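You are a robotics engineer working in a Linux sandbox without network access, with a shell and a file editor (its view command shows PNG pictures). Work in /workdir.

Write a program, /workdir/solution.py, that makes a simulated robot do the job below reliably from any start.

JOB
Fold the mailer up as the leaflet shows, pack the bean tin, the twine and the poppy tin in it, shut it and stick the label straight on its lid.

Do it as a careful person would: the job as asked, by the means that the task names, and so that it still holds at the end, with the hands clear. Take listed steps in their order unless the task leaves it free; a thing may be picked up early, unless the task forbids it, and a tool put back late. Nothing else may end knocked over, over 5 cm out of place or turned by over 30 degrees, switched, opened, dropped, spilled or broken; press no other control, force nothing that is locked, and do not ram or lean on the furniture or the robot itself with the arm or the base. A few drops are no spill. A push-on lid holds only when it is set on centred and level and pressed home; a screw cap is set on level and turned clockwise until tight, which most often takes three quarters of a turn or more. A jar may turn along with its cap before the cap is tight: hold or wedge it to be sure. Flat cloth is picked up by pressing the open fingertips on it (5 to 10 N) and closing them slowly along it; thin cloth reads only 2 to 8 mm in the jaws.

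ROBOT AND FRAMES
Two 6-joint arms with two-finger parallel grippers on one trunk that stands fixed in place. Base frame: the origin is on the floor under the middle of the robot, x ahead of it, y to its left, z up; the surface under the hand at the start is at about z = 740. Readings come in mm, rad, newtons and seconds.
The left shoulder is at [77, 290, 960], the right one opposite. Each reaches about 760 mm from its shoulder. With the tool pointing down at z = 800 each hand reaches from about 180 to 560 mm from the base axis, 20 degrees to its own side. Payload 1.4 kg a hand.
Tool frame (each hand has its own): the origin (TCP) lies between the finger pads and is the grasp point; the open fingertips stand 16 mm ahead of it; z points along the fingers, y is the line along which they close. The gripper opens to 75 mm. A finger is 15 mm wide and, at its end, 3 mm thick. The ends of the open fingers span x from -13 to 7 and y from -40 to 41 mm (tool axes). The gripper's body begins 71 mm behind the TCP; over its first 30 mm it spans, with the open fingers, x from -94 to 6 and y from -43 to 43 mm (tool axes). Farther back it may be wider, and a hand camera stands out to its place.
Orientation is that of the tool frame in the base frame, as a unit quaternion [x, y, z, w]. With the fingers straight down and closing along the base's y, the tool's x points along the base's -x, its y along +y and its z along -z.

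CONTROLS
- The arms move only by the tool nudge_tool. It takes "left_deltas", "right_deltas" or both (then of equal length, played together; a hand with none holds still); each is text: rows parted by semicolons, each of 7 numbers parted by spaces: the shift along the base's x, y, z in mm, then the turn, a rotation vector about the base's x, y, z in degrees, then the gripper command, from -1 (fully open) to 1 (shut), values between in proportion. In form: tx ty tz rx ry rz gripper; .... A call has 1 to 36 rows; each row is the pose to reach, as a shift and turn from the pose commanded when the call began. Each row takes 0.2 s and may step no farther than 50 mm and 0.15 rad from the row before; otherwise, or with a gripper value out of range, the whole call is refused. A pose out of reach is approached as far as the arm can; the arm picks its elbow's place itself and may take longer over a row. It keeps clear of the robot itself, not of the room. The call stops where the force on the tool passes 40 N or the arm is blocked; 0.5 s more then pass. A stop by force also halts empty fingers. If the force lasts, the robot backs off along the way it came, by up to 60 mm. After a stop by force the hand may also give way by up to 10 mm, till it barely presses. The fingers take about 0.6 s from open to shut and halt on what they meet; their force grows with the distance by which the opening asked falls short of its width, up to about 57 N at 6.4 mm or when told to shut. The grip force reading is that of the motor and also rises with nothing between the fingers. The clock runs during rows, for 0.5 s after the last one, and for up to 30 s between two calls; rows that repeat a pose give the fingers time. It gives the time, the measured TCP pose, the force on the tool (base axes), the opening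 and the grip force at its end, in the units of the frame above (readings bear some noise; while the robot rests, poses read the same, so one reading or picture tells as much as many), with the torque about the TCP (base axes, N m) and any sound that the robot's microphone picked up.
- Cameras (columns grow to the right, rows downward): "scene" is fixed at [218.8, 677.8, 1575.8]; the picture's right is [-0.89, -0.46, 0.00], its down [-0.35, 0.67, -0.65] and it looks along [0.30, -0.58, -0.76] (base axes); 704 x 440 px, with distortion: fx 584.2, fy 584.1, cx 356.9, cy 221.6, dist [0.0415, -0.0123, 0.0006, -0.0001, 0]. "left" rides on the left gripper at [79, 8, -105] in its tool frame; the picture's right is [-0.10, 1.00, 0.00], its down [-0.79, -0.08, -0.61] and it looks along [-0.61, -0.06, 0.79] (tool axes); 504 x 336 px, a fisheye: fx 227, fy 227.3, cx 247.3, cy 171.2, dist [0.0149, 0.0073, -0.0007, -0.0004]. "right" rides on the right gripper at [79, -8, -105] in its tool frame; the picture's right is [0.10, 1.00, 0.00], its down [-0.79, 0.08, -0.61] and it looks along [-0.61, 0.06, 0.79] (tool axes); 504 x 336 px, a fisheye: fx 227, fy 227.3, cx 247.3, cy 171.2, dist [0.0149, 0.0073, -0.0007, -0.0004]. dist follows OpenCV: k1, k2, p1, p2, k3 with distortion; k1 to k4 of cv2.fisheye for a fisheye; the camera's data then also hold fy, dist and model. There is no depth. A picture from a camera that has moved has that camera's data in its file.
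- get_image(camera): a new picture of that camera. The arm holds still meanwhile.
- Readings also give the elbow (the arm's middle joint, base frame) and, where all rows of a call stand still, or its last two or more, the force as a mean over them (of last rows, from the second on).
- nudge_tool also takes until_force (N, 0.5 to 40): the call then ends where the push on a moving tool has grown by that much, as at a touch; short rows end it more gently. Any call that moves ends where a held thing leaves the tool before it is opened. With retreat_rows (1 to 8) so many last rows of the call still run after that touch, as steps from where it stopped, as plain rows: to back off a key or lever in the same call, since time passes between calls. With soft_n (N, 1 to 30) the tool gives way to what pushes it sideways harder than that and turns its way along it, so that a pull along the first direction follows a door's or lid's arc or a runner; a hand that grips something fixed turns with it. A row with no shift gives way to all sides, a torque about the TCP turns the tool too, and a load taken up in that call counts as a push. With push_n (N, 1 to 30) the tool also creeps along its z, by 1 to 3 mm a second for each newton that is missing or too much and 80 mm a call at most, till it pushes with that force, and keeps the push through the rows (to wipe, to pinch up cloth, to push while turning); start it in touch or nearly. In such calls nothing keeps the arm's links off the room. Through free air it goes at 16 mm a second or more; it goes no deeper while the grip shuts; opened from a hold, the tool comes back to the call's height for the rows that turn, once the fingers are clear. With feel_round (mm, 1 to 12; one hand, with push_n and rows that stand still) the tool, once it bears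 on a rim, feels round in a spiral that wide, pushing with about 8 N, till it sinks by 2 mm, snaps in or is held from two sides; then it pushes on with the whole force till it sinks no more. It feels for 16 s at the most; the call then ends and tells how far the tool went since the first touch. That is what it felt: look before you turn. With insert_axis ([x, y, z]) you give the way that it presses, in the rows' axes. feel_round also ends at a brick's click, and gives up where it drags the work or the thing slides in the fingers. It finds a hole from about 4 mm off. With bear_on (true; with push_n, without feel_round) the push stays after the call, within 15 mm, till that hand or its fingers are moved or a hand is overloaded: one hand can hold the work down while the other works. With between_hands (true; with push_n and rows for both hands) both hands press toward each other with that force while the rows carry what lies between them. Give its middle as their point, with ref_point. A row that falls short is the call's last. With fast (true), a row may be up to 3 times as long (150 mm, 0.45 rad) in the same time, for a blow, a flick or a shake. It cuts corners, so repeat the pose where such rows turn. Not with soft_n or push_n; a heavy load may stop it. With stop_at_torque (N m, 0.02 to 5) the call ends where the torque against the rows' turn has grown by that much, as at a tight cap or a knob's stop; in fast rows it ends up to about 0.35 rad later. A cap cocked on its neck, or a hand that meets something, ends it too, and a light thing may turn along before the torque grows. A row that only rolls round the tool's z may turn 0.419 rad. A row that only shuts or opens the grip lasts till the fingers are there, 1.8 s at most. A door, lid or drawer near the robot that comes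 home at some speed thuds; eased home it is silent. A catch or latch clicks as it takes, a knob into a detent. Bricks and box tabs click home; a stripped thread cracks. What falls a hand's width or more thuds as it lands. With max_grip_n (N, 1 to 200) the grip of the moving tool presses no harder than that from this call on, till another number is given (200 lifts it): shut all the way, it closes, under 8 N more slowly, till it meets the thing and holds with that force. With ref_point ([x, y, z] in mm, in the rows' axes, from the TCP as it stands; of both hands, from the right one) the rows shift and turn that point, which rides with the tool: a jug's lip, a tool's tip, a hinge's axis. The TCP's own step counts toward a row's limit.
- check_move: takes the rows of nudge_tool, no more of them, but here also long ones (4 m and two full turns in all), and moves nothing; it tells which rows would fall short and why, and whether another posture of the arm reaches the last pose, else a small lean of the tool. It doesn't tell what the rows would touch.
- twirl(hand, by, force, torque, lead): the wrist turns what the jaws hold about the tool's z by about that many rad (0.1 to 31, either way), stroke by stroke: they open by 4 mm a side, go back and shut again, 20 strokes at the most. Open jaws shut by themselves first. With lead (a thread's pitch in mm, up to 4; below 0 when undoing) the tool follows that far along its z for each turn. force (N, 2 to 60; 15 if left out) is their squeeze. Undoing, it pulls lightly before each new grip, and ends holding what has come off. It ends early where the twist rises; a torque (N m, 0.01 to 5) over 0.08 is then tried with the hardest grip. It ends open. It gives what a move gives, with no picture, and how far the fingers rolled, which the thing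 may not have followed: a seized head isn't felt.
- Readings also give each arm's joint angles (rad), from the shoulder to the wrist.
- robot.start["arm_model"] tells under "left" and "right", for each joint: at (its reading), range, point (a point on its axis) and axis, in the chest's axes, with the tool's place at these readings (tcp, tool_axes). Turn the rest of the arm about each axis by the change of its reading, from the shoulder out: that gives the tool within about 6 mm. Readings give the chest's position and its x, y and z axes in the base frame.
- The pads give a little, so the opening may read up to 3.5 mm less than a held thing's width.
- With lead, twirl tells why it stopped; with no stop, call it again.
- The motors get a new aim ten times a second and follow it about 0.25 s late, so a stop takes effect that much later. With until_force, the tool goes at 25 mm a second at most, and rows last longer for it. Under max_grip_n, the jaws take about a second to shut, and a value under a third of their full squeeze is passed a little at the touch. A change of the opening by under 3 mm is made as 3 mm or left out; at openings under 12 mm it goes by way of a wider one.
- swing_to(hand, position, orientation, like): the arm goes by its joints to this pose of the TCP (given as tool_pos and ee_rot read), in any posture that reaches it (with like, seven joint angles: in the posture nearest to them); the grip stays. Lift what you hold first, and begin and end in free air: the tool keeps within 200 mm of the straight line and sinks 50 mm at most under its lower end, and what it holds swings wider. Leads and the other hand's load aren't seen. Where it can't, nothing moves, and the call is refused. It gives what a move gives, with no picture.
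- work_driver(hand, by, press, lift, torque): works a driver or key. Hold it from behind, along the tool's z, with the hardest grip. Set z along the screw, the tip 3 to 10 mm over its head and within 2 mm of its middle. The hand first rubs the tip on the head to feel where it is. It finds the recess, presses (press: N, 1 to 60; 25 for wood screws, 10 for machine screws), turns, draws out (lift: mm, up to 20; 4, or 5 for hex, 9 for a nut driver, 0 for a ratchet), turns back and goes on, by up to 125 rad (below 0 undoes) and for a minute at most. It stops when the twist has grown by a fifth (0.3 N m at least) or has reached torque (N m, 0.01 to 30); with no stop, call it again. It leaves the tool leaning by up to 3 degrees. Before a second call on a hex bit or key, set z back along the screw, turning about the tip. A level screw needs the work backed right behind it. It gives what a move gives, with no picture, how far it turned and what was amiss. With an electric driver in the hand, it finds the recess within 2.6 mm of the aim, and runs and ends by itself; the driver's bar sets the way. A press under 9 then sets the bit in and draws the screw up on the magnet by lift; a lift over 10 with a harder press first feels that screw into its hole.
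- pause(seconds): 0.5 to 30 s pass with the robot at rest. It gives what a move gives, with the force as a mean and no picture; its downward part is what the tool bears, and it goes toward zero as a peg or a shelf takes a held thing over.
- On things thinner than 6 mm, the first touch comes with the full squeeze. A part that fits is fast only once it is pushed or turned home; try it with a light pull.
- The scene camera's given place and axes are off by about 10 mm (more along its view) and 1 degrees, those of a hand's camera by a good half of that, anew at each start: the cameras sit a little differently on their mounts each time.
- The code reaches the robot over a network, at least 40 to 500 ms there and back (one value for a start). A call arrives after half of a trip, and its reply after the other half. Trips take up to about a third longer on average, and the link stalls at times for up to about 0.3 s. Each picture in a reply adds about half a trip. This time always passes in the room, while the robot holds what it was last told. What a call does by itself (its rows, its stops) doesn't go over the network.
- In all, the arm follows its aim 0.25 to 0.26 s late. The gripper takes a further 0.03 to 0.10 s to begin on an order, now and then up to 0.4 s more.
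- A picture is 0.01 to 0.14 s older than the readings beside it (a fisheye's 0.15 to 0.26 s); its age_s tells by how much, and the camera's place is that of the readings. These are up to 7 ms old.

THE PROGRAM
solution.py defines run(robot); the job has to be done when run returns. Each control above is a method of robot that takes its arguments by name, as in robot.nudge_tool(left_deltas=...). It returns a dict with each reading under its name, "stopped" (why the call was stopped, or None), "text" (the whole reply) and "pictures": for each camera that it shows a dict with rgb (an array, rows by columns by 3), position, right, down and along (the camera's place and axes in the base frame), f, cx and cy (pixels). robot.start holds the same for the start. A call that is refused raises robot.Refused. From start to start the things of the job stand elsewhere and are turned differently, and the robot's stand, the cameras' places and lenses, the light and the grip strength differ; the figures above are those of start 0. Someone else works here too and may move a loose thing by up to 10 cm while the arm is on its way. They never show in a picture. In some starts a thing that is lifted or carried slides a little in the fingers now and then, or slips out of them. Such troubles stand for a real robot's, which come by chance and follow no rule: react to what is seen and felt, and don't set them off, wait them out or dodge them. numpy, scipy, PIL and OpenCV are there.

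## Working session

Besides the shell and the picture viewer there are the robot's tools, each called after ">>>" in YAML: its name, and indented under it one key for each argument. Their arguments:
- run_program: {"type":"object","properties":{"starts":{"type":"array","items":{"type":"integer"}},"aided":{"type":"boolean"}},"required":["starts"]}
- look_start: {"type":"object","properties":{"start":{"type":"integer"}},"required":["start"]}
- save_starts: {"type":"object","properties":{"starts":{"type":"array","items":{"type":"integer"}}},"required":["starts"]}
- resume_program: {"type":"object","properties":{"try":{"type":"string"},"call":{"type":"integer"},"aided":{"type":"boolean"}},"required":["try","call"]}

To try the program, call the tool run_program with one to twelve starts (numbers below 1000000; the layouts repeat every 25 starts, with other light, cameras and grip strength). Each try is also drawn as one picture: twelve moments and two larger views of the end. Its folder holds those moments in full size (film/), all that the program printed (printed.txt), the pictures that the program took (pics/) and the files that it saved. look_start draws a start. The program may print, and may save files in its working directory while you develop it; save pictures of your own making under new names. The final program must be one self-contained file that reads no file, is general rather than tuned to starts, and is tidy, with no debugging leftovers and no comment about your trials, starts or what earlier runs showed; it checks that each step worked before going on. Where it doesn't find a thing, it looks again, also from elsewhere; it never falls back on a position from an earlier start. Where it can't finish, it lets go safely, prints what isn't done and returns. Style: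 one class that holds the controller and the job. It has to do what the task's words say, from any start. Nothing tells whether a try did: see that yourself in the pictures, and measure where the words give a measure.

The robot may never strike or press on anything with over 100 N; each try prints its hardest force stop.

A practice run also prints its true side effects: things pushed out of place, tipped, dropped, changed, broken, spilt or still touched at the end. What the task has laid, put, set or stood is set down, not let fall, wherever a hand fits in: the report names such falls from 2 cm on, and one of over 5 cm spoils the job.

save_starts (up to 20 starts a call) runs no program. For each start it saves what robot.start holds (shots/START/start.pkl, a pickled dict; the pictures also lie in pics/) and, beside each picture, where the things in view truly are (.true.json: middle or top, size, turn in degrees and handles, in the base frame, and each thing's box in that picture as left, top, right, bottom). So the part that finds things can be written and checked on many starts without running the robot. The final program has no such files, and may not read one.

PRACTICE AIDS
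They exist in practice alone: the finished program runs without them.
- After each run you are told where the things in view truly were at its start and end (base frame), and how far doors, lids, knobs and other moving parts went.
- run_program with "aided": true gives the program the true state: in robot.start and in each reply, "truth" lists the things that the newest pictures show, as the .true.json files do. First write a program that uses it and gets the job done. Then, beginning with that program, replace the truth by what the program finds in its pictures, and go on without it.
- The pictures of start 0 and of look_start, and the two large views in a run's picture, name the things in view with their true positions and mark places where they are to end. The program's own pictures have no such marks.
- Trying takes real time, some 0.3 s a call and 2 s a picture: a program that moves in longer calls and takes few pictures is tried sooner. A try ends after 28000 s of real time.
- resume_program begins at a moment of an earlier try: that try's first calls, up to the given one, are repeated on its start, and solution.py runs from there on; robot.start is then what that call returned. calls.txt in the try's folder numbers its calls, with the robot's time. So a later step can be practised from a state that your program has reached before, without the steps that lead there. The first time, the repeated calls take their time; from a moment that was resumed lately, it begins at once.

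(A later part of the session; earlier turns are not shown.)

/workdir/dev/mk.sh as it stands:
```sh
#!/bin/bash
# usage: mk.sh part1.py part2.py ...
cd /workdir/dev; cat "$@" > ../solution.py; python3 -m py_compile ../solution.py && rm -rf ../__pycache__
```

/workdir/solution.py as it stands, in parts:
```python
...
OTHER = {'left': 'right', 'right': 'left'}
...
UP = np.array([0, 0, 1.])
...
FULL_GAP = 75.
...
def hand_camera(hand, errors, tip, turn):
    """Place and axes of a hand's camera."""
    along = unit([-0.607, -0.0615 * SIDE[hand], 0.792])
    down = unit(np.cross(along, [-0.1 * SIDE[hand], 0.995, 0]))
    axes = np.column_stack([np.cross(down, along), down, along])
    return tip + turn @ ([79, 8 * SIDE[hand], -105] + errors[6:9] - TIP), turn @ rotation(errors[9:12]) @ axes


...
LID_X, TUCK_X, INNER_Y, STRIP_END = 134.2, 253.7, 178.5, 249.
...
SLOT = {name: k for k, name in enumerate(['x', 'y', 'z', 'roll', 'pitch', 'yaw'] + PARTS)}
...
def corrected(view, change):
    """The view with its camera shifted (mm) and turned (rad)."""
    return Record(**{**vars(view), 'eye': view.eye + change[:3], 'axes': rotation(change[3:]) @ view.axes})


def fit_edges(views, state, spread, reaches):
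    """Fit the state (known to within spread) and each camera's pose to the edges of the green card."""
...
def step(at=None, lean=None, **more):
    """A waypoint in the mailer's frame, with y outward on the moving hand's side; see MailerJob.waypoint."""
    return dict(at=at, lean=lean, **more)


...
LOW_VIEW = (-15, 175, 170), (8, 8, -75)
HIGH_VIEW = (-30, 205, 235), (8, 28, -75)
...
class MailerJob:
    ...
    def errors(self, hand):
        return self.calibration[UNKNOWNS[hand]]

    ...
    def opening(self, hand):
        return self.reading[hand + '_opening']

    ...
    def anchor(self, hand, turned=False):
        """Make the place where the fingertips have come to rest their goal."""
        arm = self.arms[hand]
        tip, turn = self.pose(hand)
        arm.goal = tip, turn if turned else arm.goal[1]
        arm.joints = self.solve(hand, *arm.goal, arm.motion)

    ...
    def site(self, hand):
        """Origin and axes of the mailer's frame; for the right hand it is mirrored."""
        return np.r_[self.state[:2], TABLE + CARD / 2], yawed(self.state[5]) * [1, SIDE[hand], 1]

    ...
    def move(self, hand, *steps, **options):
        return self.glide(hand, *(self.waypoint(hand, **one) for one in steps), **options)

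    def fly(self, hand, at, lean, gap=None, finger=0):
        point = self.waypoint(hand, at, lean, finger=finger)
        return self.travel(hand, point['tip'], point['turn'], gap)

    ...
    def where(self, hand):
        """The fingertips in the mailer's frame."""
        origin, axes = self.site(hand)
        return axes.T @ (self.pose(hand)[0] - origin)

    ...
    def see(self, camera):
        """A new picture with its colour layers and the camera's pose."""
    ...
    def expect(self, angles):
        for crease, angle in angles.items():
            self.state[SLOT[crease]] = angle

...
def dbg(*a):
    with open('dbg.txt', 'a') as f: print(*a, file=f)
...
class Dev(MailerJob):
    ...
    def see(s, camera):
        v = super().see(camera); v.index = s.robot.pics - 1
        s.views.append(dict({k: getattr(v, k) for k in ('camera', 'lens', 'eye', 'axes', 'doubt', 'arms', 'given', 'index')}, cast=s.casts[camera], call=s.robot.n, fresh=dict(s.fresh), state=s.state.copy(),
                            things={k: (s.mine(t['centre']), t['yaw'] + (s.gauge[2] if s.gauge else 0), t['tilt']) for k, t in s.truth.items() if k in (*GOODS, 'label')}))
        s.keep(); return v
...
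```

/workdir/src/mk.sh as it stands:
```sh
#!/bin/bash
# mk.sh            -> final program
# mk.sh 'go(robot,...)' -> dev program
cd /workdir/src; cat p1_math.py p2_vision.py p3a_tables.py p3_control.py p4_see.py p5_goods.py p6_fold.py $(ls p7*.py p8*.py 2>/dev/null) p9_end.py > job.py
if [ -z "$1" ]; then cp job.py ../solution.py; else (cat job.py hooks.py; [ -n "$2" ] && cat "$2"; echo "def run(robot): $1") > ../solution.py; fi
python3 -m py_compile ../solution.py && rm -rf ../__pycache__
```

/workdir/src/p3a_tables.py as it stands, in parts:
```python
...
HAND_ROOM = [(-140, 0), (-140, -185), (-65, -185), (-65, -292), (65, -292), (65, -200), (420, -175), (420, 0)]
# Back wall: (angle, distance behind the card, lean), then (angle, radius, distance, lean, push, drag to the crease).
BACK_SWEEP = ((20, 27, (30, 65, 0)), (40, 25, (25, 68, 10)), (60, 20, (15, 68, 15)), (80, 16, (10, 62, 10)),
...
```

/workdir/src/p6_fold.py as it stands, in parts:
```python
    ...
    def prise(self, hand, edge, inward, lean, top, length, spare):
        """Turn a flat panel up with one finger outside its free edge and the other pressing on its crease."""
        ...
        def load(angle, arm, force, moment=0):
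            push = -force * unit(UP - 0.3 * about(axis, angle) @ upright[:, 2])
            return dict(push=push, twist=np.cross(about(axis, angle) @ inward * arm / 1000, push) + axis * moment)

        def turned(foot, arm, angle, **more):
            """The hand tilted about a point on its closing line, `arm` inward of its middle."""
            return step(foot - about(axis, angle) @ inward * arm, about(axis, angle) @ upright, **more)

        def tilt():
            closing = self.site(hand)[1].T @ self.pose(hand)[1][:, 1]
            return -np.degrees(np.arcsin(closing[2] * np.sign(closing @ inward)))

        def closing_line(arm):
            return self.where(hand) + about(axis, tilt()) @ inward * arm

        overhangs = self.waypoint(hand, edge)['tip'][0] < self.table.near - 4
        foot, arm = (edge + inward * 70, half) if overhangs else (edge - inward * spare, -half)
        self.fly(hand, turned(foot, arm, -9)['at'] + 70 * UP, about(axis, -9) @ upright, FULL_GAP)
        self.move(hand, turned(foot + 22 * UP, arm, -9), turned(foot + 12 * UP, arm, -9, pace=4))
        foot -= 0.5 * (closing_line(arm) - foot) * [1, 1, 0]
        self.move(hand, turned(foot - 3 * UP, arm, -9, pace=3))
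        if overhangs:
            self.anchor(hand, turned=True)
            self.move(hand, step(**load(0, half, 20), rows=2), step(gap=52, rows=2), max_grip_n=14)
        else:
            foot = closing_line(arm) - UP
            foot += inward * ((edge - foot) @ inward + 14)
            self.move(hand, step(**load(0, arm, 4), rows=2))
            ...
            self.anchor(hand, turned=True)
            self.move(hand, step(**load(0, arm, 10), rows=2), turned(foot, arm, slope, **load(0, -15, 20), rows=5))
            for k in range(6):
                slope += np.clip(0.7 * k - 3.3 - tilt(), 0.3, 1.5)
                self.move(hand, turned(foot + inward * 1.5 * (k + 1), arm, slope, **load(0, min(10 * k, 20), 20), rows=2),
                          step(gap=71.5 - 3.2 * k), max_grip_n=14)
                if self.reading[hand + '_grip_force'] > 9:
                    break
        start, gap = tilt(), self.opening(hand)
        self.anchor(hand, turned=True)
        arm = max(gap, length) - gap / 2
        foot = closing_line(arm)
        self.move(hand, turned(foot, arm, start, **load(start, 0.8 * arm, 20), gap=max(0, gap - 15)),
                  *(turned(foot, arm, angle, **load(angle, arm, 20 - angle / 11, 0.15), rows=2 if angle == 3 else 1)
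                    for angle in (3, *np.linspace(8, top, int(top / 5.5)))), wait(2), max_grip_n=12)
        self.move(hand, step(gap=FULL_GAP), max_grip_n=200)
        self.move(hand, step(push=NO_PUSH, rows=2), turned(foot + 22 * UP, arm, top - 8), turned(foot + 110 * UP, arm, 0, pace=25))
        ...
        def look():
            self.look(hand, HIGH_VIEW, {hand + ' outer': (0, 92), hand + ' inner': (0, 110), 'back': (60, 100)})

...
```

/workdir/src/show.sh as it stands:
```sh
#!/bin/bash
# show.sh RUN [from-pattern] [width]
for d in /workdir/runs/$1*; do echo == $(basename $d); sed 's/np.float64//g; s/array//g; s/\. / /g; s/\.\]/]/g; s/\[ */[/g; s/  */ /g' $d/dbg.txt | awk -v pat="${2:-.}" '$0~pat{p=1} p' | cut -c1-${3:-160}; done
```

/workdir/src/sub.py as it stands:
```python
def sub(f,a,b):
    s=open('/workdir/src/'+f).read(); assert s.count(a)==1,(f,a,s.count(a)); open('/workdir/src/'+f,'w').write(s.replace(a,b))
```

```bash
cd /workdir; src/show.sh 088 . 150 | head -130
```

```text
== 088_start8
176 LOOK r 649 0.97 | off: | 
178 prise r [-108 44 71] err [-4 4 -5] op 75 tilt -8.0 gf 0 
179 prise r [-107 42 14] err [-3 2 -3] op 75 tilt -8.0 gf 0 
180 prise r [-106 41 7] err [-4 2 5] op 75 tilt -8.0 gf 0 
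181 prise r [-106 42 7] err [-4 2 4] op 75 tilt -7.7 gf 0 
182 prise r [-105 40 5] err [-21 -1 -2] op 75 tilt -4.3 gf 2 
183 prise r [-101 41 5] err [-17 -0 -2] op 75 tilt -4.9 gf 2 
184 prise r [-62 35 15] err [21 -6 8] op 75 tilt -12.7 gf 0 x=401 y=18
185 prise r [-51 35 7] err [10 1 -2] op 74 F [-2 3 19] tilt -5.9 gf 0 
186 prise r [-53 36 5] err [7 1 -3] op 71 F [-0 2 18] tilt -2.9 gf 0 
187 prise r [-55 36 5] err [4 2 -4] op 68 F [-1 4 19] tilt -2.0 gf 0 
188 prise r [-56 37 4] err [1 2 -4] op 64 F [1 2 20] tilt -0.5 gf 0 
189 prise r [-58 36 4] err [-2 1 -4] op 61 F [-0 2 20] tilt 0.1 gf 0 
190 prise r [-58 36 3] err [-4 1 -4] op 58 F [-4 3 20] tilt 0.7 gf 3 
191 prise r [-58 35 3] err [-5 1 -5] op 56 F [-4 3 20] tilt 0.8 gf 1 
192 prise r [-43 34 20] err [2 -1 -15] op 42 F [-7 3 13] tilt 44.5 gf 0 
193 prise r [-51 34 32] err [-7 -1 -3] op 74 F [-3 2 14] tilt 47.8 gf 0 
194 prise r [-60 35 116] err [-3 -0 4] op 75 tilt 0.8 gf 0 
198 LOOK r 656 0.97 front=0 | off: | 
203 slide r [6 94 2] err [0 1 -1] op 0 F [8 -6 8] x=380 y=4 yaw=0
208 LOOK r 531 0.93 | off: | 
210 prise r [-109 41 71] err [-3 1 -5] op 75 tilt -7.9 gf 0 
211 prise r [-111 42 14] err [-4 2 -4] op 75 tilt -8.0 gf 0 
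212 prise r [-110 41 7] err [-5 2 4] op 75 tilt -7.6 gf 0 
213 prise r [-109 42 7] err [-5 3 4] op 75 tilt -7.3 gf 0 
214 prise r [-108 40 4] err [-25 -1 -3] op 75 tilt -3.4 gf 0 
215 prise r [-107 40 4] err [-23 -1 -3] op 75 tilt -3.4 gf 0 
216 prise r [-104 39 4] err [-21 -2 -3] op 75 tilt -3.9 gf 0 
217 prise r [-98 40 6] err [-15 -2 -1] op 75 F [-10 5 10] tilt -5.2 gf 0 
218 prise r [-73 37 9] err [25 -2 4] op 74 F [-0 4 21] tilt -9.1 gf 0 x=401 y=8
219 prise r [-75 37 8] err [21 -2 3] op 71 F [1 3 21] tilt -6.6 gf 0 
220 prise r [-76 37 6] err [18 -2 3] op 67 F [1 4 22] tilt -4.1 gf 0 
221 prise r [-78 37 4] err [16 -2 2] op 64 F [0 4 22] tilt -1.6 gf 0 
222 prise r [-79 37 4] err [12 -2 2] op 60 F [0 4 21] tilt -0.1 gf 0 
223 prise r [-79 37 3] err [11 -2 2] op 61 F [-0 4 21] tilt 0.1 gf 0 
224 prise r [-80 37 3] err [9 -3 2] op 57 F [-1 4 22] tilt 0.6 gf 5 
225 prise r [-65 34 19] err [1 -3 -16] op 41 F [-7 3 12] tilt 45.5 gf 0 
226 prise r [-73 33 31] err [-7 -4 -4] op 74 F [-3 2 13] tilt 48.7 gf 0 
227 prise r [-82 38 117] err [-2 1 4] op 75 tilt 0.7 gf 0 y=3
231 LOOK r 652 0.98 front=1 | off: | 
236 slide r [-73 46 3] err [-0 4 -0] op 0 F [7 -3 5] x=382 y=-1
241 LOOK r 529 0.92 | off: | 
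243 prise r [-106 42 72] err [-4 2 -4] op 75 tilt -7.8 gf 0 
244 prise r [-106 42 15] err [-4 2 -3] op 75 tilt -8.1 gf 0 
245 prise r [-105 42 7] err [-6 3 4] op 75 tilt -7.2 gf 0 
246 prise r [-105 42 7] err [-6 3 4] op 75 tilt -7.2 gf 0 
247 prise r [-104 41 5] err [-20 -1 -2] op 75 tilt -4.2 gf 0 
248 prise r [-99 41 5] err [-16 -1 -2] op 75 tilt -5.0 gf 0 
249 prise r [-93 41 6] err [-10 -0 -1] op 75 tilt -6.2 gf 0 
250 prise r [-45 29 22] err [38 -12 15] op 75 F [-5 3 2] tilt -16.4 gf 0 x=412 y=3
251 prise r [-39 39 7] err [5 9 -8] op 75 F [-2 5 18] tilt -4.8 gf 0 
252 prise r [-41 39 5] err [1 10 -9] op 71 F [0 3 18] tilt -2.0 gf 0 
253 prise r [-43 39 4] err [-2 10 -10] op 68 F [1 2 18] tilt -0.8 gf 0 
254 prise r [-44 40 3] err [-5 10 -10] op 65 F [-0 3 18] tilt 0.3 gf 0 
255 prise r [-45 39 3] err [-7 10 -10] op 62 F [-3 3 18] tilt 0.5 gf 3 
256 prise r [-45 38 3] err [-8 9 -10] op 60 F [-4 4 20] tilt 0.9 gf 1 
257 prise r [-44 38 3] err [-10 9 -10] op 56 F [-4 3 19] tilt 0.8 gf 1 
258 prise r [-31 38 19] err [0 1 -15] op 41 F [-7 3 12] tilt 41.9 gf 0 
259 prise r [-40 38 31] err [-9 0 -4] op 74 F [-6 2 14] tilt 45.2 gf 0 
260 prise r [-48 38 116] err [-3 0 4] op 75 tilt 0.8 gf 0 
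264 LOOK r 663 0.98 front=1 | off: | 
269 slide r [4 17 2] err [6 3 -1] op 0 F [9 -3 7] x=386 y=1
274 LOOK r 526 0.92 | off: | 
278 slide r [-53 14 3] err [3 4 -0] op 0 F [8 -3 7] x=378
283 LOOK r 534 0.93 | off: | 
285 prise r [-106 44 73] err [-3 4 -3] op 75 tilt -8.0 gf 0 
286 prise r [-108 42 15] err [-4 2 -2] op 75 tilt -8.0 gf 0 
287 prise r [-107 41 7] err [-6 3 5] op 75 tilt -7.7 gf 0 
288 prise r [-108 41 7] err [-6 2 4] op 75 tilt -7.5 gf 0 
289 prise r [-105 41 4] err [-22 -0 -3] op 75 tilt -3.9 gf 0 
290 prise r [-96 42 6] err [-13 1 -2] op 75 tilt -5.4 gf 0 
291 prise r [-91 42 7] err [-7 1 -0] op 75 tilt -6.8 gf 0 x=382
292 prise r [-44 28 24] err [39 -13 17] op 75 F [-3 2 1] tilt -16.8 gf 0 x=406 y=4 yaw=2
293 prise r [-42 37 6] err [1 9 -10] op 75 F [-2 3 16] tilt -4.0 gf 0 
294 prise r [-44 37 5] err [-3 9 -10] op 71 F [-1 2 17] tilt -2.7 gf 0 
295 prise r [-46 38 4] err [-6 10 -11] op 68 F [-2 2 17] tilt -1.4 gf 0 
296 prise r [-47 38 3] err [-9 10 -12] op 65 F [-1 3 17] tilt -0.1 gf 0 
297 prise r [-48 38 3] err [-11 9 -12] op 62 F [-3 3 17] tilt 0.5 gf 3 
298 prise r [-48 37 3] err [-12 9 -12] op 60 F [-3 3 19] tilt 0.8 gf 1 
299 prise r [-46 37 3] err [-12 9 -11] op 56 F [-2 1 19] tilt 1.0 gf 0 
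300 prise r [-33 37 19] err [-0 0 -16] op 42 F [-7 4 12] tilt 43.0 gf 0 
301 prise r [-41 37 31] err [-9 -0 -4] op 74 F [-5 2 14] tilt 46.3 gf 0 
302 prise r [-49 37 117] err [-3 -0 4] op 74 tilt 0.7 gf 0 
306 LOOK r 662 0.98 front=1 | off: | 
311 slide r [-34 46 2] err [3 3 -1] op 0 F [10 -3 8] x=381 y=1 yaw=0
316 LOOK r 527 0.92 | off: | 
318 prise r [-111 43 74] err [-5 3 -2] op 74 tilt -8.0 gf 0 
319 prise r [-110 42 16] err [-3 2 -2] op 74 tilt -8.0 gf 0 
320 prise r [-110 42 7] err [-5 3 4] op 74 tilt -7.5 gf 0 
321 prise r [-110 42 7] err [-6 3 4] op 74 tilt -7.3 gf 0 
322 prise r [-108 42 4] err [-25 -1 -3] op 75 tilt -3.4 gf 3 
323 prise r [-102 42 5] err [-19 0 -2] op 75 tilt -4.3 gf 3 
324 prise r [-82 42 8] err [1 0 1] op 74 tilt -8.6 gf 0 x=394
325 prise r [-59 42 9] err [23 -0 4] op 74 F [-1 5 20] tilt -8.6 gf 0 x=407 y=4
326 prise r [-59 43 8] err [21 0 3] op 74 F [-1 4 20] tilt -6.7 gf 0 
327 prise r [-62 43 6] err [16 0 2] op 67 F [1 2 20] tilt -3.4 gf 0 
328 prise r [-62 43 4] err [15 0 2] op 67 F [0 3 21] tilt -1.5 gf 0 
329 prise r [-63 42 4] err [12 -0 1] op 64 F [1 3 21] tilt -0.4 gf 0 yaw=2
330 prise r [-65 42 4] err [9 -0 1] op 60 F [-0 3 21] tilt 0.3 gf 0 
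331 prise r [-66 42 4] err [7 -1 2] op 55 F [-1 3 20] tilt 0.6 gf 1 
332 prise r [-51 39 19] err [1 -3 -17] op 39 F [-7 3 12] tilt 45.6 gf 0 
333 prise r [-59 39 31] err [-7 -3 -5] op 74 F [1 -0 14] tilt 48.8 gf 0 
334 prise r [-70 41 117] err [-5 -0 4] op 74 tilt 0.8 gf 0 y=-1
338 LOOK r 653 0.97 front=2 | off: | 
343 slide r [-77 41 2] err [2 4 -1] op 0 F [7 -3 6] x=384 yaw=-1
348 LOOK r 521 0.91 | off: | 
350 prise r [-106 40 71] err [-5 -0 -5] op 75 tilt -7.8 gf 0 
351 prise r [-107 41 15] err [-6 1 -3] op 75 tilt -7.8 gf 0 
352 prise r [-104 42 7] err [-6 2 4] op 75 tilt -7.1 gf 0 
353 prise r [-105 41 7] err [-7 2 4] op 75 tilt -7.2 gf 0 
354 prise r [-102 41 5] err [-18 -0 -2] op 75 tilt -4.7 gf 1 
355 prise r [-98 41 6] err [-15 -0 -1] op 75 tilt -5.3 gf 0 
356 prise r [-77 41 10] err [6 -0 3] op 75 tilt -9.7 gf 0 x=402
357 prise r [-57 39 9] err [19 -2 2] op 74 F [-1 3 19] tilt -7.9 gf 0 x=415 y=1 yaw=1
358 prise r [-59 39 7] err [16 -2 1] op 71 F [-0 3 20] tilt -5.5 gf 0 
359 prise r [-60 40 5] err [14 -1 0] op 68 F [2 3 21] tilt -2.7 gf 0 
360 prise r [-62 40 4] err [10 -1 0] op 64 F [1 3 20] tilt -1.5 gf 0 
361 prise r [-63 39 4] err [7 -2 -0] op 61 F [1 2 20] tilt -0.2 gf 0 
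362 prise r [-64 39 3] err [5 -2 -0] op 58 F [-2 2 20] tilt 0.5 gf 2 
363 prise r [-65 39 3] err [3 -3 -0] op 56 F [-3 3 20] tilt 0.7 gf 8 
364 prise r [-50 36 19] err [2 -3 -16] op 41 F [-4 2 11] tilt 45.6 gf 0 
365 prise r [-58 36 31] err [-7 -3 -4] op 74 F [1 -0 13] tilt 48.6 gf 0 
366 prise r [-70 39 117] err [-5 0 5] op 75 tilt 0.7 gf 0 y=-4
370 LOOK r 660 0.97 front=2 | off: | 
372 drag r [-7 18 92] err [-7 8 -1] op 0 
375 slide r [-41 8 3] err [4 4 -0] op 0 F [9 -2 7] x=386 y=-1
380 LOOK r 520 0.91 | off: | 
384 slide r [30 -19 3] err [5 3 -0] op 0 F [11 -3 8] x=379
389 LOOK r 527 0.93 | off: | 
```

```bash
cd /workdir; for r in 066 067 068 069 070; do d=$(ls -d runs/$r* | head -1); echo "=== $d $(grep -c prise $d/dbg.txt)"; done; sed -n '/def prise/,/def break_crease(/p' $(ls -d runs/067*|head -1)/solution.py; src/show.sh 067 . 140 | grep -E 'prise|LOOK' | head -40
```

```text
=== runs/066_start0 0
=== runs/067_start0 0
=== runs/068_start0 5
=== runs/069_start0 0
=== runs/070_start0 0
    def prise(self, hand, edge, inward, lean, top, length, spare):
        """Turn a flat panel up with one finger outside its free edge and the other pressing on its crease."""
        inward, edge, upright = np.r_[inward, 0.], np.r_[edge, 0.], leaning(lean)
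        axis = np.cross(UP, inward)

        def load(angle, arm, force, moment=0):
            push = -force * unit(UP - 0.3 * about(axis, angle) @ upright[:, 2])
            return dict(push=push, twist=np.cross(about(axis, angle) @ inward * arm / 1000, push) + axis * moment)

        middle = edge + inward * (FULL_GAP / 2 - spare)
        self.fly(hand, middle + 70 * UP, about(axis, -3.3) @ upright, FULL_GAP)
        self.move(hand, step(middle + 22 * UP), step(middle + 12 * UP, pace=4))
        middle -= 0.5 * (self.where(hand) - middle) * [1, 1, 0]
        self.move(hand, step(middle - 3 * UP, pace=3))
        self.anchor(hand)
        self.move(hand, step(**load(0, 0, 10), rows=2), step(**load(0, 22, 20), rows=3), step(gap=45, rows=2), max_grip_n=14)
        closing = self.site(hand)[1].T @ self.pose(hand)[1][:, 1]
        tilt, gap = -np.degrees(np.arcsin(closing[2] * np.sign(closing @ inward))), self.opening(hand)
        self.anchor(hand, turned=True)
        arm = max(gap, length) - gap / 2
        foot = self.where(hand) + about(axis, tilt) @ inward * arm

        def turned(angle, **more):
            return step(foot - about(axis, angle) @ inward * arm, about(axis, angle) @ upright, **more)

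        self.move(hand, turned(tilt, **load(tilt, 0.8 * arm, 20), rows=2, gap=max(0, gap - 15)),
                  *(turned(angle, **load(angle, arm, 20 - angle / 11, 0.15), rows=3 if angle == 3 else 1)
                    for angle in (3, *np.linspace(8, top, int(top / 5)))), wait(2), max_grip_n=12)
        self.move(hand, step(gap=FULL_GAP), max_grip_n=200)
        self.move(hand, step(push=NO_PUSH, rows=2), step(turned(top)['at'] + 25 * UP),
                  step(foot - inward * arm + 110 * UP, upright, pace=25))

    def break_crease(self, hand, crease, edge, inward, lean, top, length):
```

```bash
cd /workdir; ls runs | sed -n '/^06[5-9]/p;/^07[0-3]/p' | tr '\n' ' '; for r in 068 069 070 071; do src/show.sh $r . 120 | grep -E 'prise|LOOK.*(front|inner|back)=|cam ' | head -34; done
```

```text
065_start0 065_start3 066_start0 067_start0 068_start0 068_start3 069_start0 069_start3 070_start0 070_start5 071_start0 071_start5 072_start5 073_start2 073_start5  left lag [9 29 20 18 17 18] bias [0 -4 -2 0 0 0] foot [0 0 0] cam [0 0 0]
 right lag [6.9 28.6 15.7 15.9 17 18.7] bias [-0.4 -6 -0.2 -0.9 0 -0.2] foot [-1.3 -0.1 3 ] cam [-6.4 0.3 1.9]
 left lag [4.4 23.9 7.5 10.2 10.4 22.7] bias [3.7 -26.7 15.9 -8.3 6.6 -5.5] foot [6.8 1.3 -3.4] cam [-7.6 -1.5 8.7]
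 right lag [6.9 28.1 16.3 16.5 17.7 18.9] bias [0.8 -5.5 -0.8 -1.5 0.7 -0.8] foot [-5.7 -1.9 3.9] cam [-6.7 0.5 1.9]
185 prise r [-105 33 67] err [-1 3 -3] op 75 
187 prise r [-105 30 5] err [-2 1 8] op 75 
188 prise r [-114 34 1] err [-9 4 -3] op 58 x=412
189 prise r [-94 31 20] err [6 -3 -15] op 43 
190 prise r [-95 26 30] err [4 -9 -5] op 73 x=419 y=11
 left lag [9 29 20 18 17 18] bias [0 -4 -2 0 0 0] foot [0 0 0] cam [0 0 0]
 right lag [6.4 23.2 17.2 17.9 15.9 17.9] bias [-0.5 0.1 -0.6 -0.1 0.6 -0.5] foot [0.5 -0.3 -2 ] cam [-4.3 4.4 5.3]
 left lag [9 29 20 18 17 18] bias [0 -4 -2 0 0 0] foot [0 0 0] cam [0 0 0]
 right lag [6.2 22.6 17 16.2 15.7 17.5] bias [-0.3 -1.6 -1.8 -1.8 2.1 0.5] foot [0.3 -0.3 -3.8] cam [-3.8 4.6 4.3]
 left lag [6.1 22.8 13.1 14.4 18.7 19.3] bias [0 -3.5 -1.3 -2.4 -0.2 0.7] foot [1.4 0 -3.1] cam [-2.9 0.7 12.8]
 right lag [6.2 23.1 18.8 16.4 16.9 16.8] bias [-0.3 -1.6 -1.4 -1.9 0.2 1.2] foot [-0.3 -0.2 -1.3] cam [-3.9 4.7 4.2]
200 prise r [-103 42 70] err [2 2 -3] op 75 tilt -4.0 gf 0 
201 prise r [-109 42 13] err [-4 2 -2] op 75 tilt -4.1 gf 0 
202 prise r [-108 42 5] err [-5 3 4] op 75 tilt -3.4 gf 0 
203 prise r [-96 43 7] err [-1 0 2] op 75 tilt -4.7 gf 0 
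204 prise r [-97 51 3] err [-2 8 -2] op 75 tilt -0.9 gf 0 
205 prise r [-97 52 4] err [0 1 1] op 74 tilt 0.2 gf 10 
206 prise r [-77 52 24] err [9 -0 -6] op 57 tilt 44.4 gf 0 
207 prise r [-81 52 31] err [5 -0 0] op 74 tilt 46.3 gf 0 
208 prise r [-98 51 116] err [-1 -1 2] op 75 tilt 0.7 gf 0 
212 LOOK r 641 0.97 front=1 | off: | 
213 prise r [-105 45 67] err [0 5 -6] op 75 tilt -4.3 gf 0 
214 prise r [-107 43 14] err [-2 3 -2] op 75 tilt -4.3 gf 0 
215 prise r [-108 42 5] err [-4 3 5] op 75 tilt -4.3 gf 0 
216 prise r [-90 40 10] err [5 -1 4] op 75 tilt -5.8 gf 0 
217 prise r [-90 46 4] err [-1 6 -3] op 75 tilt -0.2 gf 0 x=350
218 prise r [-93 46 5] err [-3 0 0] op 65 tilt -0.3 gf 2 
219 prise r [-81 46 23] err [0 -1 -11] op 51 tilt 45.6 gf 0 
220 prise r [-86 45 31] err [-5 -1 -3] op 74 tilt 48.0 gf 0 
221 prise r [-97 47 119] err [-3 0 4] op 75 tilt 0.8 gf 0 
225 LOOK r 642 0.97 front=-0 | off: | 
226 prise r [-108 42 71] err [-3 2 -2] op 75 tilt -4.1 gf 0 
227 prise r [-108 42 14] err [-3 2 -2] op 75 tilt -4.1 gf 0 
228 prise r [-107 43 5] err [-3 4 4] op 75 tilt -3.2 gf 0 
229 prise r [-92 38 10] err [3 -5 4] op 75 tilt -5.2 gf 0 
230 prise r [-93 37 4] err [-1 -1 -3] op 75 tilt 0.3 gf 0 
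231 prise r [-91 38 4] err [2 1 0] op 68 tilt 0.1 gf 4 
232 prise r [-75 37 24] err [4 -1 -8] op 54 tilt 45.2 gf 0 
233 prise r [-80 36 31] err [-1 -2 -1] op 74 tilt 47.7 gf 0 
234 prise r [-94 38 116] err [-2 0 2] op 75 tilt 0.7 gf 0 
238 LOOK r 644 0.97 front=-0 | off: | 
 left lag [9 29 20 18 17 18] bias [0 -4 -2 0 0 0] foot [0 0 0] cam [0 0 0]
 right lag [7.6 28.4 16.4 15.7 17.4 17.7] bias [-0.2 -4.6 -3.2 -0.9 -1.2 0.3] foot [-1.1 0.1 2.4] cam [-6.6 0.4 1.9]
 left lag [9 29 20 18 17 18] bias [0 -4 -2 0 0 0] foot [0 0 0] cam [0 0 0]
 right lag [7.3 26.6 16.4 18 17.6 19.7] bias [-0.2 -3.5 -1 0 -1 0.3] foot [0.1 -0.9 1.9] cam [0.6 3.1 -2.9]
 left lag [9 29 20 18 17 18] bias [0 -4 -2 0 0 0] foot [0 0 0] cam [0 0 0]
 right lag [7.6 29 15.8 17 18 18 ] bias [-0 -5.4 -2 -1 -0.7 0 ] foot [-1.4 0.1 2.5] cam [-6.6 0.4 2 ]
 left lag [7.4 27.2 16.3 15.9 19.2 18 ] bias [0.3 -2.4 -2.1 -0.7 1.2 -0 ] foot [6.4 -0.2 -4.6] cam [-8 -1.2 7 ]
 right lag [6.4 27.5 17.2 15.8 18.2 18.2] bias [-0.5 -3.9 -1.2 -2.2 -0.5 0.2] foot [-5.5 -0.4 3.4] cam [-6.7 0.7 1.3]
179 prise r [-103 44 60] err [-2 4 -4] op 75 tilt -8.3 gf 0 
180 prise r [-104 41 3] err [-3 1 -3] op 75 tilt -8.2 gf 0 
181 prise r [-95 35 -1] err [5 -4 8] op 75 tilt -10.5 gf 0 x=386 y=15
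182 prise r [-96 38 -3] err [-1 3 -1] op 69 tilt -8.5 gf 11 
183 prise r [-76 35 30] err [8 -3 -1] op 68 tilt 44.8 gf 9 front=54
184 prise r [-79 35 31] err [6 -3 0] op 74 tilt 45.5 gf 0 front=22
185 prise r [-100 37 117] err [-4 -1 4] op 75 tilt 0.5 gf 0 x=382 y=13
189 LOOK r 585 0.98 front=22 | off: | 
191 prise r [-1 218 73] err [-1 -1 -1] op 75 tilt 4.8 gf 0 
192 prise r [-2 220 14] err [-2 0 -1] op 75 tilt 4.8 gf 0 
193 prise r [-2 219 5] err [-3 -0 5] op 75 tilt 4.8 gf 0 
194 prise r [-2 220 4] err [-3 0 4] op 75 tilt 4.6 gf 0 
195 prise r [-3 216 4] err [-2 6 1] op 75 tilt 3.3 gf 0 
196 prise r [-3 215 4] err [-2 6 1] op 75 tilt 3.4 gf 0 
197 prise r [-4 214 4] err [-2 5 1] op 75 tilt 3.5 gf 0 
198 prise r [-4 213 4] err [-2 3 1] op 75 tilt 3.6 gf 0 
199 prise r [-4 212 4] err [-2 3 1] op 75 tilt 3.7 gf 0 
200 prise r [-5 213 4] err [-2 1 0] op 75 tilt 3.9 gf 0 
201 prise r [-5 214 2] err [-2 2 -1] op 75 tilt 2.0 gf 0 
202 prise r [-5 217 3] err [0 4 1] op 66 tilt 2.3 gf 5 
203 prise r [-3 201 33] err [2 -3 -1] op 60 tilt -50.1 gf 14 Rinner=52
204 prise r [-3 202 32] err [2 -2 -1] op 74 tilt -50.7 gf 0 Rinner=18 Rtop=-3
205 prise r [-2 220 118] err [3 3 3] op 75 tilt -0.8 gf 0 
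209 LOOK r 346 0.96 Rinner=15 | off: | 
211 prise l [-1 222 71] err [-1 2 -3] op 75 tilt -4.9 gf 0 
212 prise l [-3 223 12] err [-3 3 -3] op 75 tilt -4.6 gf 0 
213 prise l [-3 221 1] err [-4 3 1] op 75 tilt -4.1 gf 0 
214 prise l [-3 221 1] err [-5 3 1] op 75 tilt -3.9 gf 0 
215 prise l [-4 219 1] err [-1 9 1] op 75 tilt -2.6 gf 0 y=11
216 prise l [-4 218 1] err [-1 9 1] op 75 tilt -2.7 gf 0 
```

```bash
cd /workdir/src; cp p6_fold.py /tmp/p6_slide.py
python3 - <<'E'
s=open('/workdir/src/p6_fold.py').read()
a=s.index("        foot -= 0.5 * (closing_line(arm) - foot) * [1, 1, 0]")
b=s.index("        start, gap = tilt(), self.opening(hand)")
s=s[:a]+'''        foot -= 0.8 * (closing_line(arm) - foot) * [1, 1, 0]
        self.move(hand, turned(foot - 3 * UP, arm, -9, pace=3))
        foot, slope = closing_line(arm), -4.5
        self.anchor(hand, turned=True)
        if overhangs:
            self.move(hand, step(**load(0, half, 20), rows=2), step(gap=52, rows=2), max_grip_n=14)
        else:
            self.move(hand, step(**load(0, arm, 10), rows=2), turned(foot, arm, slope, **load(0, -15, 20), rows=5))
            for aim, share, gap in PRISE_STEPS:
                slope += np.clip(aim - tilt(), 0.2, 1.5)
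                self.move(hand, turned(foot + inward * (FULL_GAP - gap) / 2, arm, slope, **load(0, share, 20), rows=2),
                          step(gap=gap), max_grip_n=14)
                if self.reading[hand + '_grip_force'] > 9:
                    break
'''+s[b:]
open('/workdir/src/p6_fold.py','w').write(s)
exec(open('/workdir/src/sub.py').read())
sub('p3a_tables.py',"# Back wall: (angle, distance","""# Gripping a flat panel between its edge and its face: (the hand's tilt, where the load bears, gap).
PRISE_STEPS = (-3.3, 0, 75), (-2.6, 10, 70), (-2.1, 15, 65), (-1.6, 20, 61), (-1, 20, 57), (-0.3, 20, 53)
# Back wall: (angle, distance""")
E
cat > t1.py <<'E'
def seen(d, hand):
    v = MailerJob.see(d, hand); v.doubt = 20, 0.08
    keep = d.state.copy()
    if 'x' in d.fresh: d.expect({k: d.fresh[k] for k in ('x', 'y', 'yaw')})
    fit = fit_edges([v], d.state, np.zeros(len(SLOT)), (30, 20, 14, 9, 5, 3, 3)); v = corrected(v, fit.camera)
    e, A = hand_camera(hand, d.errors(hand), np.zeros(3), np.eye(3)); R = v.axes @ A.T; tip = v.eye - R @ e
    o, B = d.site(hand); d.state = keep; g = d.opening(hand) / 2
    dbg('            cam %d' % (fit.found,), B.T @ (tip - R[:, 1] * g - o), B.T @ (tip + R[:, 1] * g - o), 'tilt %.1f' % np.degrees(np.arcsin(R[2, 1])))
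def test(d):
    d.quiet = (); d.detail = ('prise',); old = Dev.play
    def play2(s, hand, plan, **o):
        ok = old(s, hand, plan, **o)
        if s.watch and s.where(hand)[2] < 9: seen(s, hand)
        return ok
    Dev.play = play2; d.watch = True
    for spare in (5, 8):
        for hand, args in (('right', ((-134.3, 40), (1, 0), (0, 24, -90), 14, 73)), ('right', ((0, STRIP_END), (0, -1), (14, 0, 0), 14, 70.5)),
                           ('left', ((0, STRIP_END), (0, -1), (14, 0, 0), 14, 70.5)), ('right', ((131.4, 123), (-1, 0), (0, -5, -90), 14, 70))):
            d.fly(OTHER[hand], *HIGH_VIEW); dbg('-----', hand, args[0], spare); d.prise(hand, *args, spare); d.look(hand, LOW_VIEW)
        d.watch = False
E
./mk.sh "go(robot,'087_start8/172',limit=900,extra=test)" t1.py
```

```text
(no output)
```

>>> resume_program:
  try: "087_start8"
  call: 172
  aided: true

```text
start 8: the program ran to its end; ended at 618 s after 152 calls; force stops 2, the hardest at 41 N; side effects: none; picture: runs/089_start8/film.png
truly, at the start (base frame, mm): mailer middle [355.0, 63.0, 741.0], turned -86.0 degrees; bean tin middle [266.0, -197.0, 748.0], turned 103.0 degrees; mailer inside top [359.0, 63.0, 743.0], turned -86.0 degrees; twine middle [453.0, -296.0, 749.0], turned 150.0 degrees; poppy tin middle [532.0, -178.0, 748.0], turned -14.0 degrees; label middle [370.0, 376.0, 815.0], turned -55.0 degrees; mailer front wall middle [257.0, 56.0, 741.0], turned to 0.0 degrees (shut 90.0, open 0.0); mailer left front ear middle [249.0, 178.0, 741.0], turned to -0.0 degrees (shut 90.0, open 0.0); mailer left outer wall middle [345.0, 197.0, 741.0], turned to 0.0 degrees (shut 90.0, open 0.0); mailer right front ear middle [267.0, -67.0, 741.0], turned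 to -0.0 degrees (shut 90.0, open 0.0); mailer left wall top middle [342.0, 237.0, 741.0], turned to 0.0 degrees (shut 90.0, open 0.0); mailer right outer wall middle [364.0, -72.0, 741.0], turned to -0.0 degrees (shut 90.0, open 0.0); mailer back wall middle [453.0, 70.0, 741.0], turned to -0.0 degrees (shut 90.0, open 0.0); mailer left inner wall middle [339.0, 276.0, 741.0], turned to 0.0 degrees (shut 90.0, open 0.0); mailer left back ear middle [442.0, 192.0, 741.0], turned to 0.0 degrees (shut 90.0, open 0.0); mailer right wall top middle [367.0, -112.0, 741.0], turned to 0.0 degrees (shut 90.0, open 0.0)
truly, at the end (base frame, mm): mailer middle [367.0, 11.0, 742.0], turned -88.0 degrees; bean tin middle [551.0, -357.0, 748.0], turned -1.0 degrees; mailer inside top [371.0, 11.0, 743.0], turned -88.0 degrees; twine middle [468.0, -356.0, 749.0], turned 75.0 degrees; poppy tin middle [551.0, -286.0, 748.0], turned 0.0 degrees; label middle [370.0, 376.0, 815.0], turned -55.0 degrees; mailer right wall top middle [372.0, -164.0, 742.0], turned to 0.4 degrees (shut 90.0, open 0.0); mailer right inner wall middle [373.0, -203.0, 742.0], turned to 0.5 degrees (shut 90.0, open 0.0); mailer right outer wall middle [371.0, -124.0, 742.0], turned to -0.0 degrees (shut 90.0, open 0.0); mailer right front ear middle [274.0, -115.0, 742.0], turned to 0.4 degrees (shut 90.0, open 0.0); mailer right back ear middle [467.0, -109.0, 742.0], turned to 1.2 degrees (shut 90.0, open 0.0); mailer left inner wall middle [360.0, 225.0, 742.0], turned to 0.5 degrees (shut 90.0, open 0.0); mailer left wall top middle [361.0, 186.0, 742.0], turned to -0.5 degrees (shut 90.0, open 0.0); mailer left outer wall middle [363.0, 146.0, 742.0], turned to 0.0 degrees (shut 90.0, open 0.0);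 mailer front wall middle [269.0, 8.0, 742.0], turned to 0.1 degrees (shut 90.0, open 0.0); mailer left front ear middle [266.0, 131.0, 742.0], turned to 0.1 degrees (shut 90.0, open 0.0)
truly, parts that move: mailer front wall turns from 90 (shut) to 0 (open) degrees: 0 at the start, 0 to 0.1 on the way, 0.1 at the end; mailer left front ear turns from 90 (shut) to 0 (open) degrees: -0 at the start, -0 to 0.1 on the way, 0.1 at the end; mailer left outer wall turns from 90 (shut) to 0 (open) degrees: 0 at the start, 0 to 0 on the way, 0 at the end; mailer right front ear turns from 90 (shut) to 0 (open) degrees: -0 at the start, -0 to 0.4 on the way, 0.4 at the end; mailer left wall top turns from 90 (shut) to 0 (open) degrees: 0 at the start, -0.6 to 0.1 on the way, -0.5 at the end; mailer right outer wall turns from 90 (shut) to 0 (open) degrees: -0 at the start, -0 to -0 on the way, -0 at the end; mailer back wall turns from 90 (shut) to 0 (open) degrees: -0 at the start, -0 to 15.5 on the way, 0 at the end; mailer left inner wall turns from 90 (shut) to 0 (open) degrees: 0 at the start, 0 to 16 on the way, 0.5 at the end
```

```bash
cd /workdir; src/show.sh 089 . 120 | grep -v -E ' (6[0-9]|7[0-9]|11[0-9])\] err' | sed 's/ F \[[^]]*\]//' | head -150
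```

```text
== 089_start8
----- right (-134.3, 40) 5
175 prise r [-107 42 15] err [-4 2 -3] op 75 tilt -8.1 gf 0 
176 prise r [-106 42 7] err [-7 4 4] op 75 tilt -6.8 gf 0 
 cam 115 [-69.8 41.7 11.2] [-144.1 41.7 2.6] tilt -6.6
178 prise r [-106 44 3] err [0 2 -2] op 74 tilt -3.0 gf 0 
 cam 113 [-69.5 41.7 5.9] [-144 41.2 2.4] tilt -2.6
180 prise r [-106 45 3] err [-0 2 -2] op 74 tilt -2.0 gf 0 
 cam 110 [-69.3 42.6 4.9] [-143.8 42.1 2.6] tilt -1.7
182 prise r [-106 45 2] err [-3 2 -3] op 72 tilt -1.5 gf 4 
 cam 112 [-69.7 42.6 4.2] [-142 42.3 2.3] tilt -1.5
184 prise r [-105 45 2] err [-4 3 -3] op 66 tilt -1.6 gf 5 
 cam 109 [-70.3 42.3 4.3] [-136.3 42.6 2.3] tilt -1.7
186 prise r [-104 45 2] err [-5 3 -3] op 63 tilt -1.6 gf 13 
 cam 106 [-71.3 41.4 4 ] [-134.1 41.9 2.1] tilt -1.7
188 prise r [-99 45 10] err [4 -1 -3] op 47 tilt 14.5 gf 0 x=369
189 prise r [-110 44 15] err [-7 -1 2] op 74 tilt 17.4 gf 0 
194 LOOK r 646 0.97 | off: | 
----- right (0, 249.0) 5
197 prise r [-4 217 15] err [-4 -0 -3] op 75 tilt 9.2 gf 0 
198 prise r [-4 217 6] err [-7 -0 3] op 75 tilt 9.3 gf 0 
 cam 133 [-2.6 252.9 -0.3] [-2.4 179.1 11.8] tilt 9.3
200 prise r [-5 217 1] err [-1 1 -1] op 75 tilt 3.8 gf 0 
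 cam 122 [-2.6 253 -0.5] [-2.8 178.4 4.2] tilt 3.7
202 prise r [-5 217 1] err [-1 0 -2] op 74 tilt 2.5 gf 0 
 cam 120 [-2.6 252.9 -0.5] [-3 178.4 2.9] tilt 2.6
204 prise r [-5 218 0] err [-1 4 -2] op 70 tilt 2.1 gf 5 y=10
 cam 117 [-3.1 248.6 -0.5] [-3 178.9 2.3] tilt 2.3
206 prise r [-5 218 0] err [-1 6 -2] op 69 tilt 2.1 gf 11 
 cam 115 [-3.1 248.3 -0.5] [-3 179.7 2.3] tilt 2.3
208 prise r [-4 216 10] err [0 -1 -0] op 68 tilt -13.5 gf 8 Rinner=15
209 prise r [-5 219 11] err [0 2 1] op 74 tilt -14.4 gf 0 Rinner=1
214 LOOK r 648 0.97 | off: | 
----- left (0, 249.0) 5
217 prise l [-3 219 16] err [-3 2 -2] op 75 tilt -8.6 gf 0 
218 prise l [-2 218 6] err [-5 3 3] op 75 tilt -8.5 gf 0 
 cam 120 [-2.3 181.7 12.7] [-3.2 255.7 1.9] tilt -8.3
220 prise l [-3 218 2] err [-1 0 -2] op 75 tilt -4.1 gf 0 
 cam 114 [-3.2 181 6.6] [-3.5 255.6 1.8] tilt -3.7
222 prise l [-4 219 1] err [-1 1 -2] op 74 tilt -2.4 gf 0 
 cam 112 [-3.7 181 4.7] [-3.5 255.4 1.7] tilt -2.3
224 prise l [-4 219 1] err [-2 3 -2] op 69 tilt -2.2 gf 3 y=12
 cam 112 [-3.5 181.3 4.1] [-3.6 250.7 1.7] tilt -2.1
226 prise l [-3 218 1] err [-1 5 -2] op 66 tilt -2.1 gf 11 
 cam 106 [-3.4 182.2 4 ] [-3.8 248.1 1.7] tilt -2.0
228 prise l [-3 216 11] err [-0 -1 -0] op 66 tilt 13.5 gf 8 Linner=16
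229 prise l [-3 221 12] err [0 3 1] op 74 tilt 14.9 gf 0 Linner=0
234 LOOK l 642 0.97 | off: | 
----- right (131.4, 123) 5
237 prise r [99 121 19] err [-0 -2 1] op 75 tilt 9.0 gf 0 
238 prise r [101 125 4] err [1 0 1] op 75 tilt 8.9 gf 0 
 cam 142 [135.9 123.1 -1.9] [61.7 123.9 9.4] tilt 8.7
240 prise r [99 123 -1] err [-1 -2 -2] op 75 tilt 4.5 gf 0 
 cam 137 [136.2 123 -2.3] [61.6 122.9 3.3] tilt 4.3
242 prise r [100 122 -2] err [-0 -2 -2] op 75 tilt 2.6 gf 0 
 cam 142 [136.2 123 -2.4] [61.5 122.8 0.6] tilt 2.3
244 prise r [99 122 -2] err [2 -3 -2] op 72 tilt 2.1 gf 2 
 cam 143 [133.9 123.3 -2.4] [61.8 122.8 0.2] tilt 2.1
246 prise r [98 122 -2] err [3 -3 -2] op 66 tilt 1.7 gf 11 
 cam 139 [129.1 123.2 -1.8] [63.1 122.7 -0.1] tilt 1.5
248 prise r [97 123 8] err [-0 1 -0] op 66 tilt -13.9 gf 8 Rbe=12 back=12
 cam 64 [128.9 129.5 4.1] [64.6 127.2 -8.6] tilt -11.2
250 prise r [101 123 10] err [4 1 1] op 74 tilt -15.2 gf 0 Rbe=0 back=0
255 LOOK r 652 0.97 | off: | 
----- right (-134.3, 40) 8
258 prise r [-110 41 15] err [-5 1 -3] op 74 tilt -8.2 gf 0 
259 prise r [-109 42 6] err [-8 2 4] op 75 tilt -6.9 gf 0 
260 prise r [-109 44 3] err [1 2 -2] op 74 tilt -2.2 gf 0 
261 prise r [-109 44 2] err [-0 2 -2] op 74 tilt -1.7 gf 0 
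262 prise r [-109 44 2] err [-2 3 -3] op 71 tilt -1.4 gf 0 
263 prise r [-106 45 2] err [-2 3 -2] op 65 tilt -1.5 gf 0 
264 prise r [-105 45 2] err [-2 3 -2] op 62 tilt -1.3 gf 0 
265 prise r [-105 45 2] err [-4 3 -2] op 61 tilt -1.1 gf 13 
 >> 266 ['stopped in row 5 (right hand): the force on the tool passed its limit at 40 N (the readings are from after the
266 prise r [-103 42 6] err [0 0 0] op 58 tilt 4.2 gf 0 
267 prise r [-103 40 13] err [-0 -2 7] op 75 tilt 13.6 gf 0 x=372 y=15
273 LOOK r 672 0.98 | off: | 
----- right (0, 249.0) 8
277 prise r [-2 222 15] err [-2 2 -3] op 75 tilt 8.5 gf 0 
278 prise r [-1 221 5] err [-3 3 2] op 75 tilt 8.2 gf 0 
279 prise r [-3 222 1] err [-1 1 -1] op 75 tilt 3.6 gf 0 
280 prise r [-3 221 1] err [-1 0 -2] op 75 tilt 2.5 gf 0 
281 prise r [-3 222 0] err [-1 4 -2] op 70 tilt 2.2 gf 3 y=12
282 prise r [-2 222 0] err [-1 6 -2] op 65 tilt 2.2 gf 6 
283 prise r [-2 221 0] err [-1 8 -2] op 64 tilt 2.0 gf 10 
284 prise r [-2 219 11] err [0 -2 -0] op 64 tilt -13.7 gf 10 Rinner=16
285 prise r [-2 224 12] err [0 3 1] op 74 tilt -15.2 gf 0 Rinner=0
290 LOOK r 654 0.97 | off: | 
----- left (0, 249.0) 8
293 prise l [-3 221 15] err [-3 1 -3] op 74 tilt -8.8 gf 0 
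294 prise l [-2 222 6] err [-5 3 3] op 74 tilt -8.3 gf 0 
295 prise l [-4 221 2] err [-2 -1 -1] op 74 tilt -3.9 gf 0 
296 prise l [-4 222 1] err [-1 0 -2] op 74 tilt -2.6 gf 0 
297 prise l [-4 222 1] err [-2 2 -2] op 72 tilt -2.1 gf 2 
298 prise l [-4 222 1] err [-2 5 -2] op 67 tilt -2.1 gf 5 
299 prise l [-4 221 1] err [-2 6 -2] op 63 tilt -2.1 gf 6 y=14
300 prise l [-4 220 1] err [-1 8 -0] op 63 tilt -1.0 gf 16 Linner=2
301 prise l [-3 218 12] err [0 -1 0] op 62 tilt 13.9 gf 10 Linner=16
 >> 302 ['stopped in row 1 (left hand): the force on the tool passed its limit at 41 N (the readings are from after the 
302 prise l [-3 222 13] err [0 0 0] op 69 tilt 15.2 gf 0 Linner=0
308 LOOK l 654 0.97 | off: | 
----- right (131.4, 123) 8
312 prise r [106 119 18] err [4 -4 0] op 75 tilt 8.0 gf 0 
313 prise r [101 126 4] err [2 1 1] op 75 tilt 8.7 gf 0 
314 prise r [99 125 -1] err [-1 -2 -2] op 75 tilt 4.3 gf 0 
315 prise r [100 124 -2] err [-1 -2 -3] op 75 tilt 3.0 gf 0 
316 prise r [100 124 -2] err [2 -2 -3] op 72 tilt 2.3 gf 2 
317 prise r [98 124 -2] err [3 -2 -2] op 66 tilt 1.8 gf 10 
318 prise r [97 125 7] err [0 1 -2] op 64 tilt -14.0 gf 10 back=16
319 prise r [102 124 9] err [5 0 1] op 75 tilt -15.7 gf 0 Rbe=2 back=0
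324 LOOK r 654 0.98 | off: | 
END 324 real 210
```

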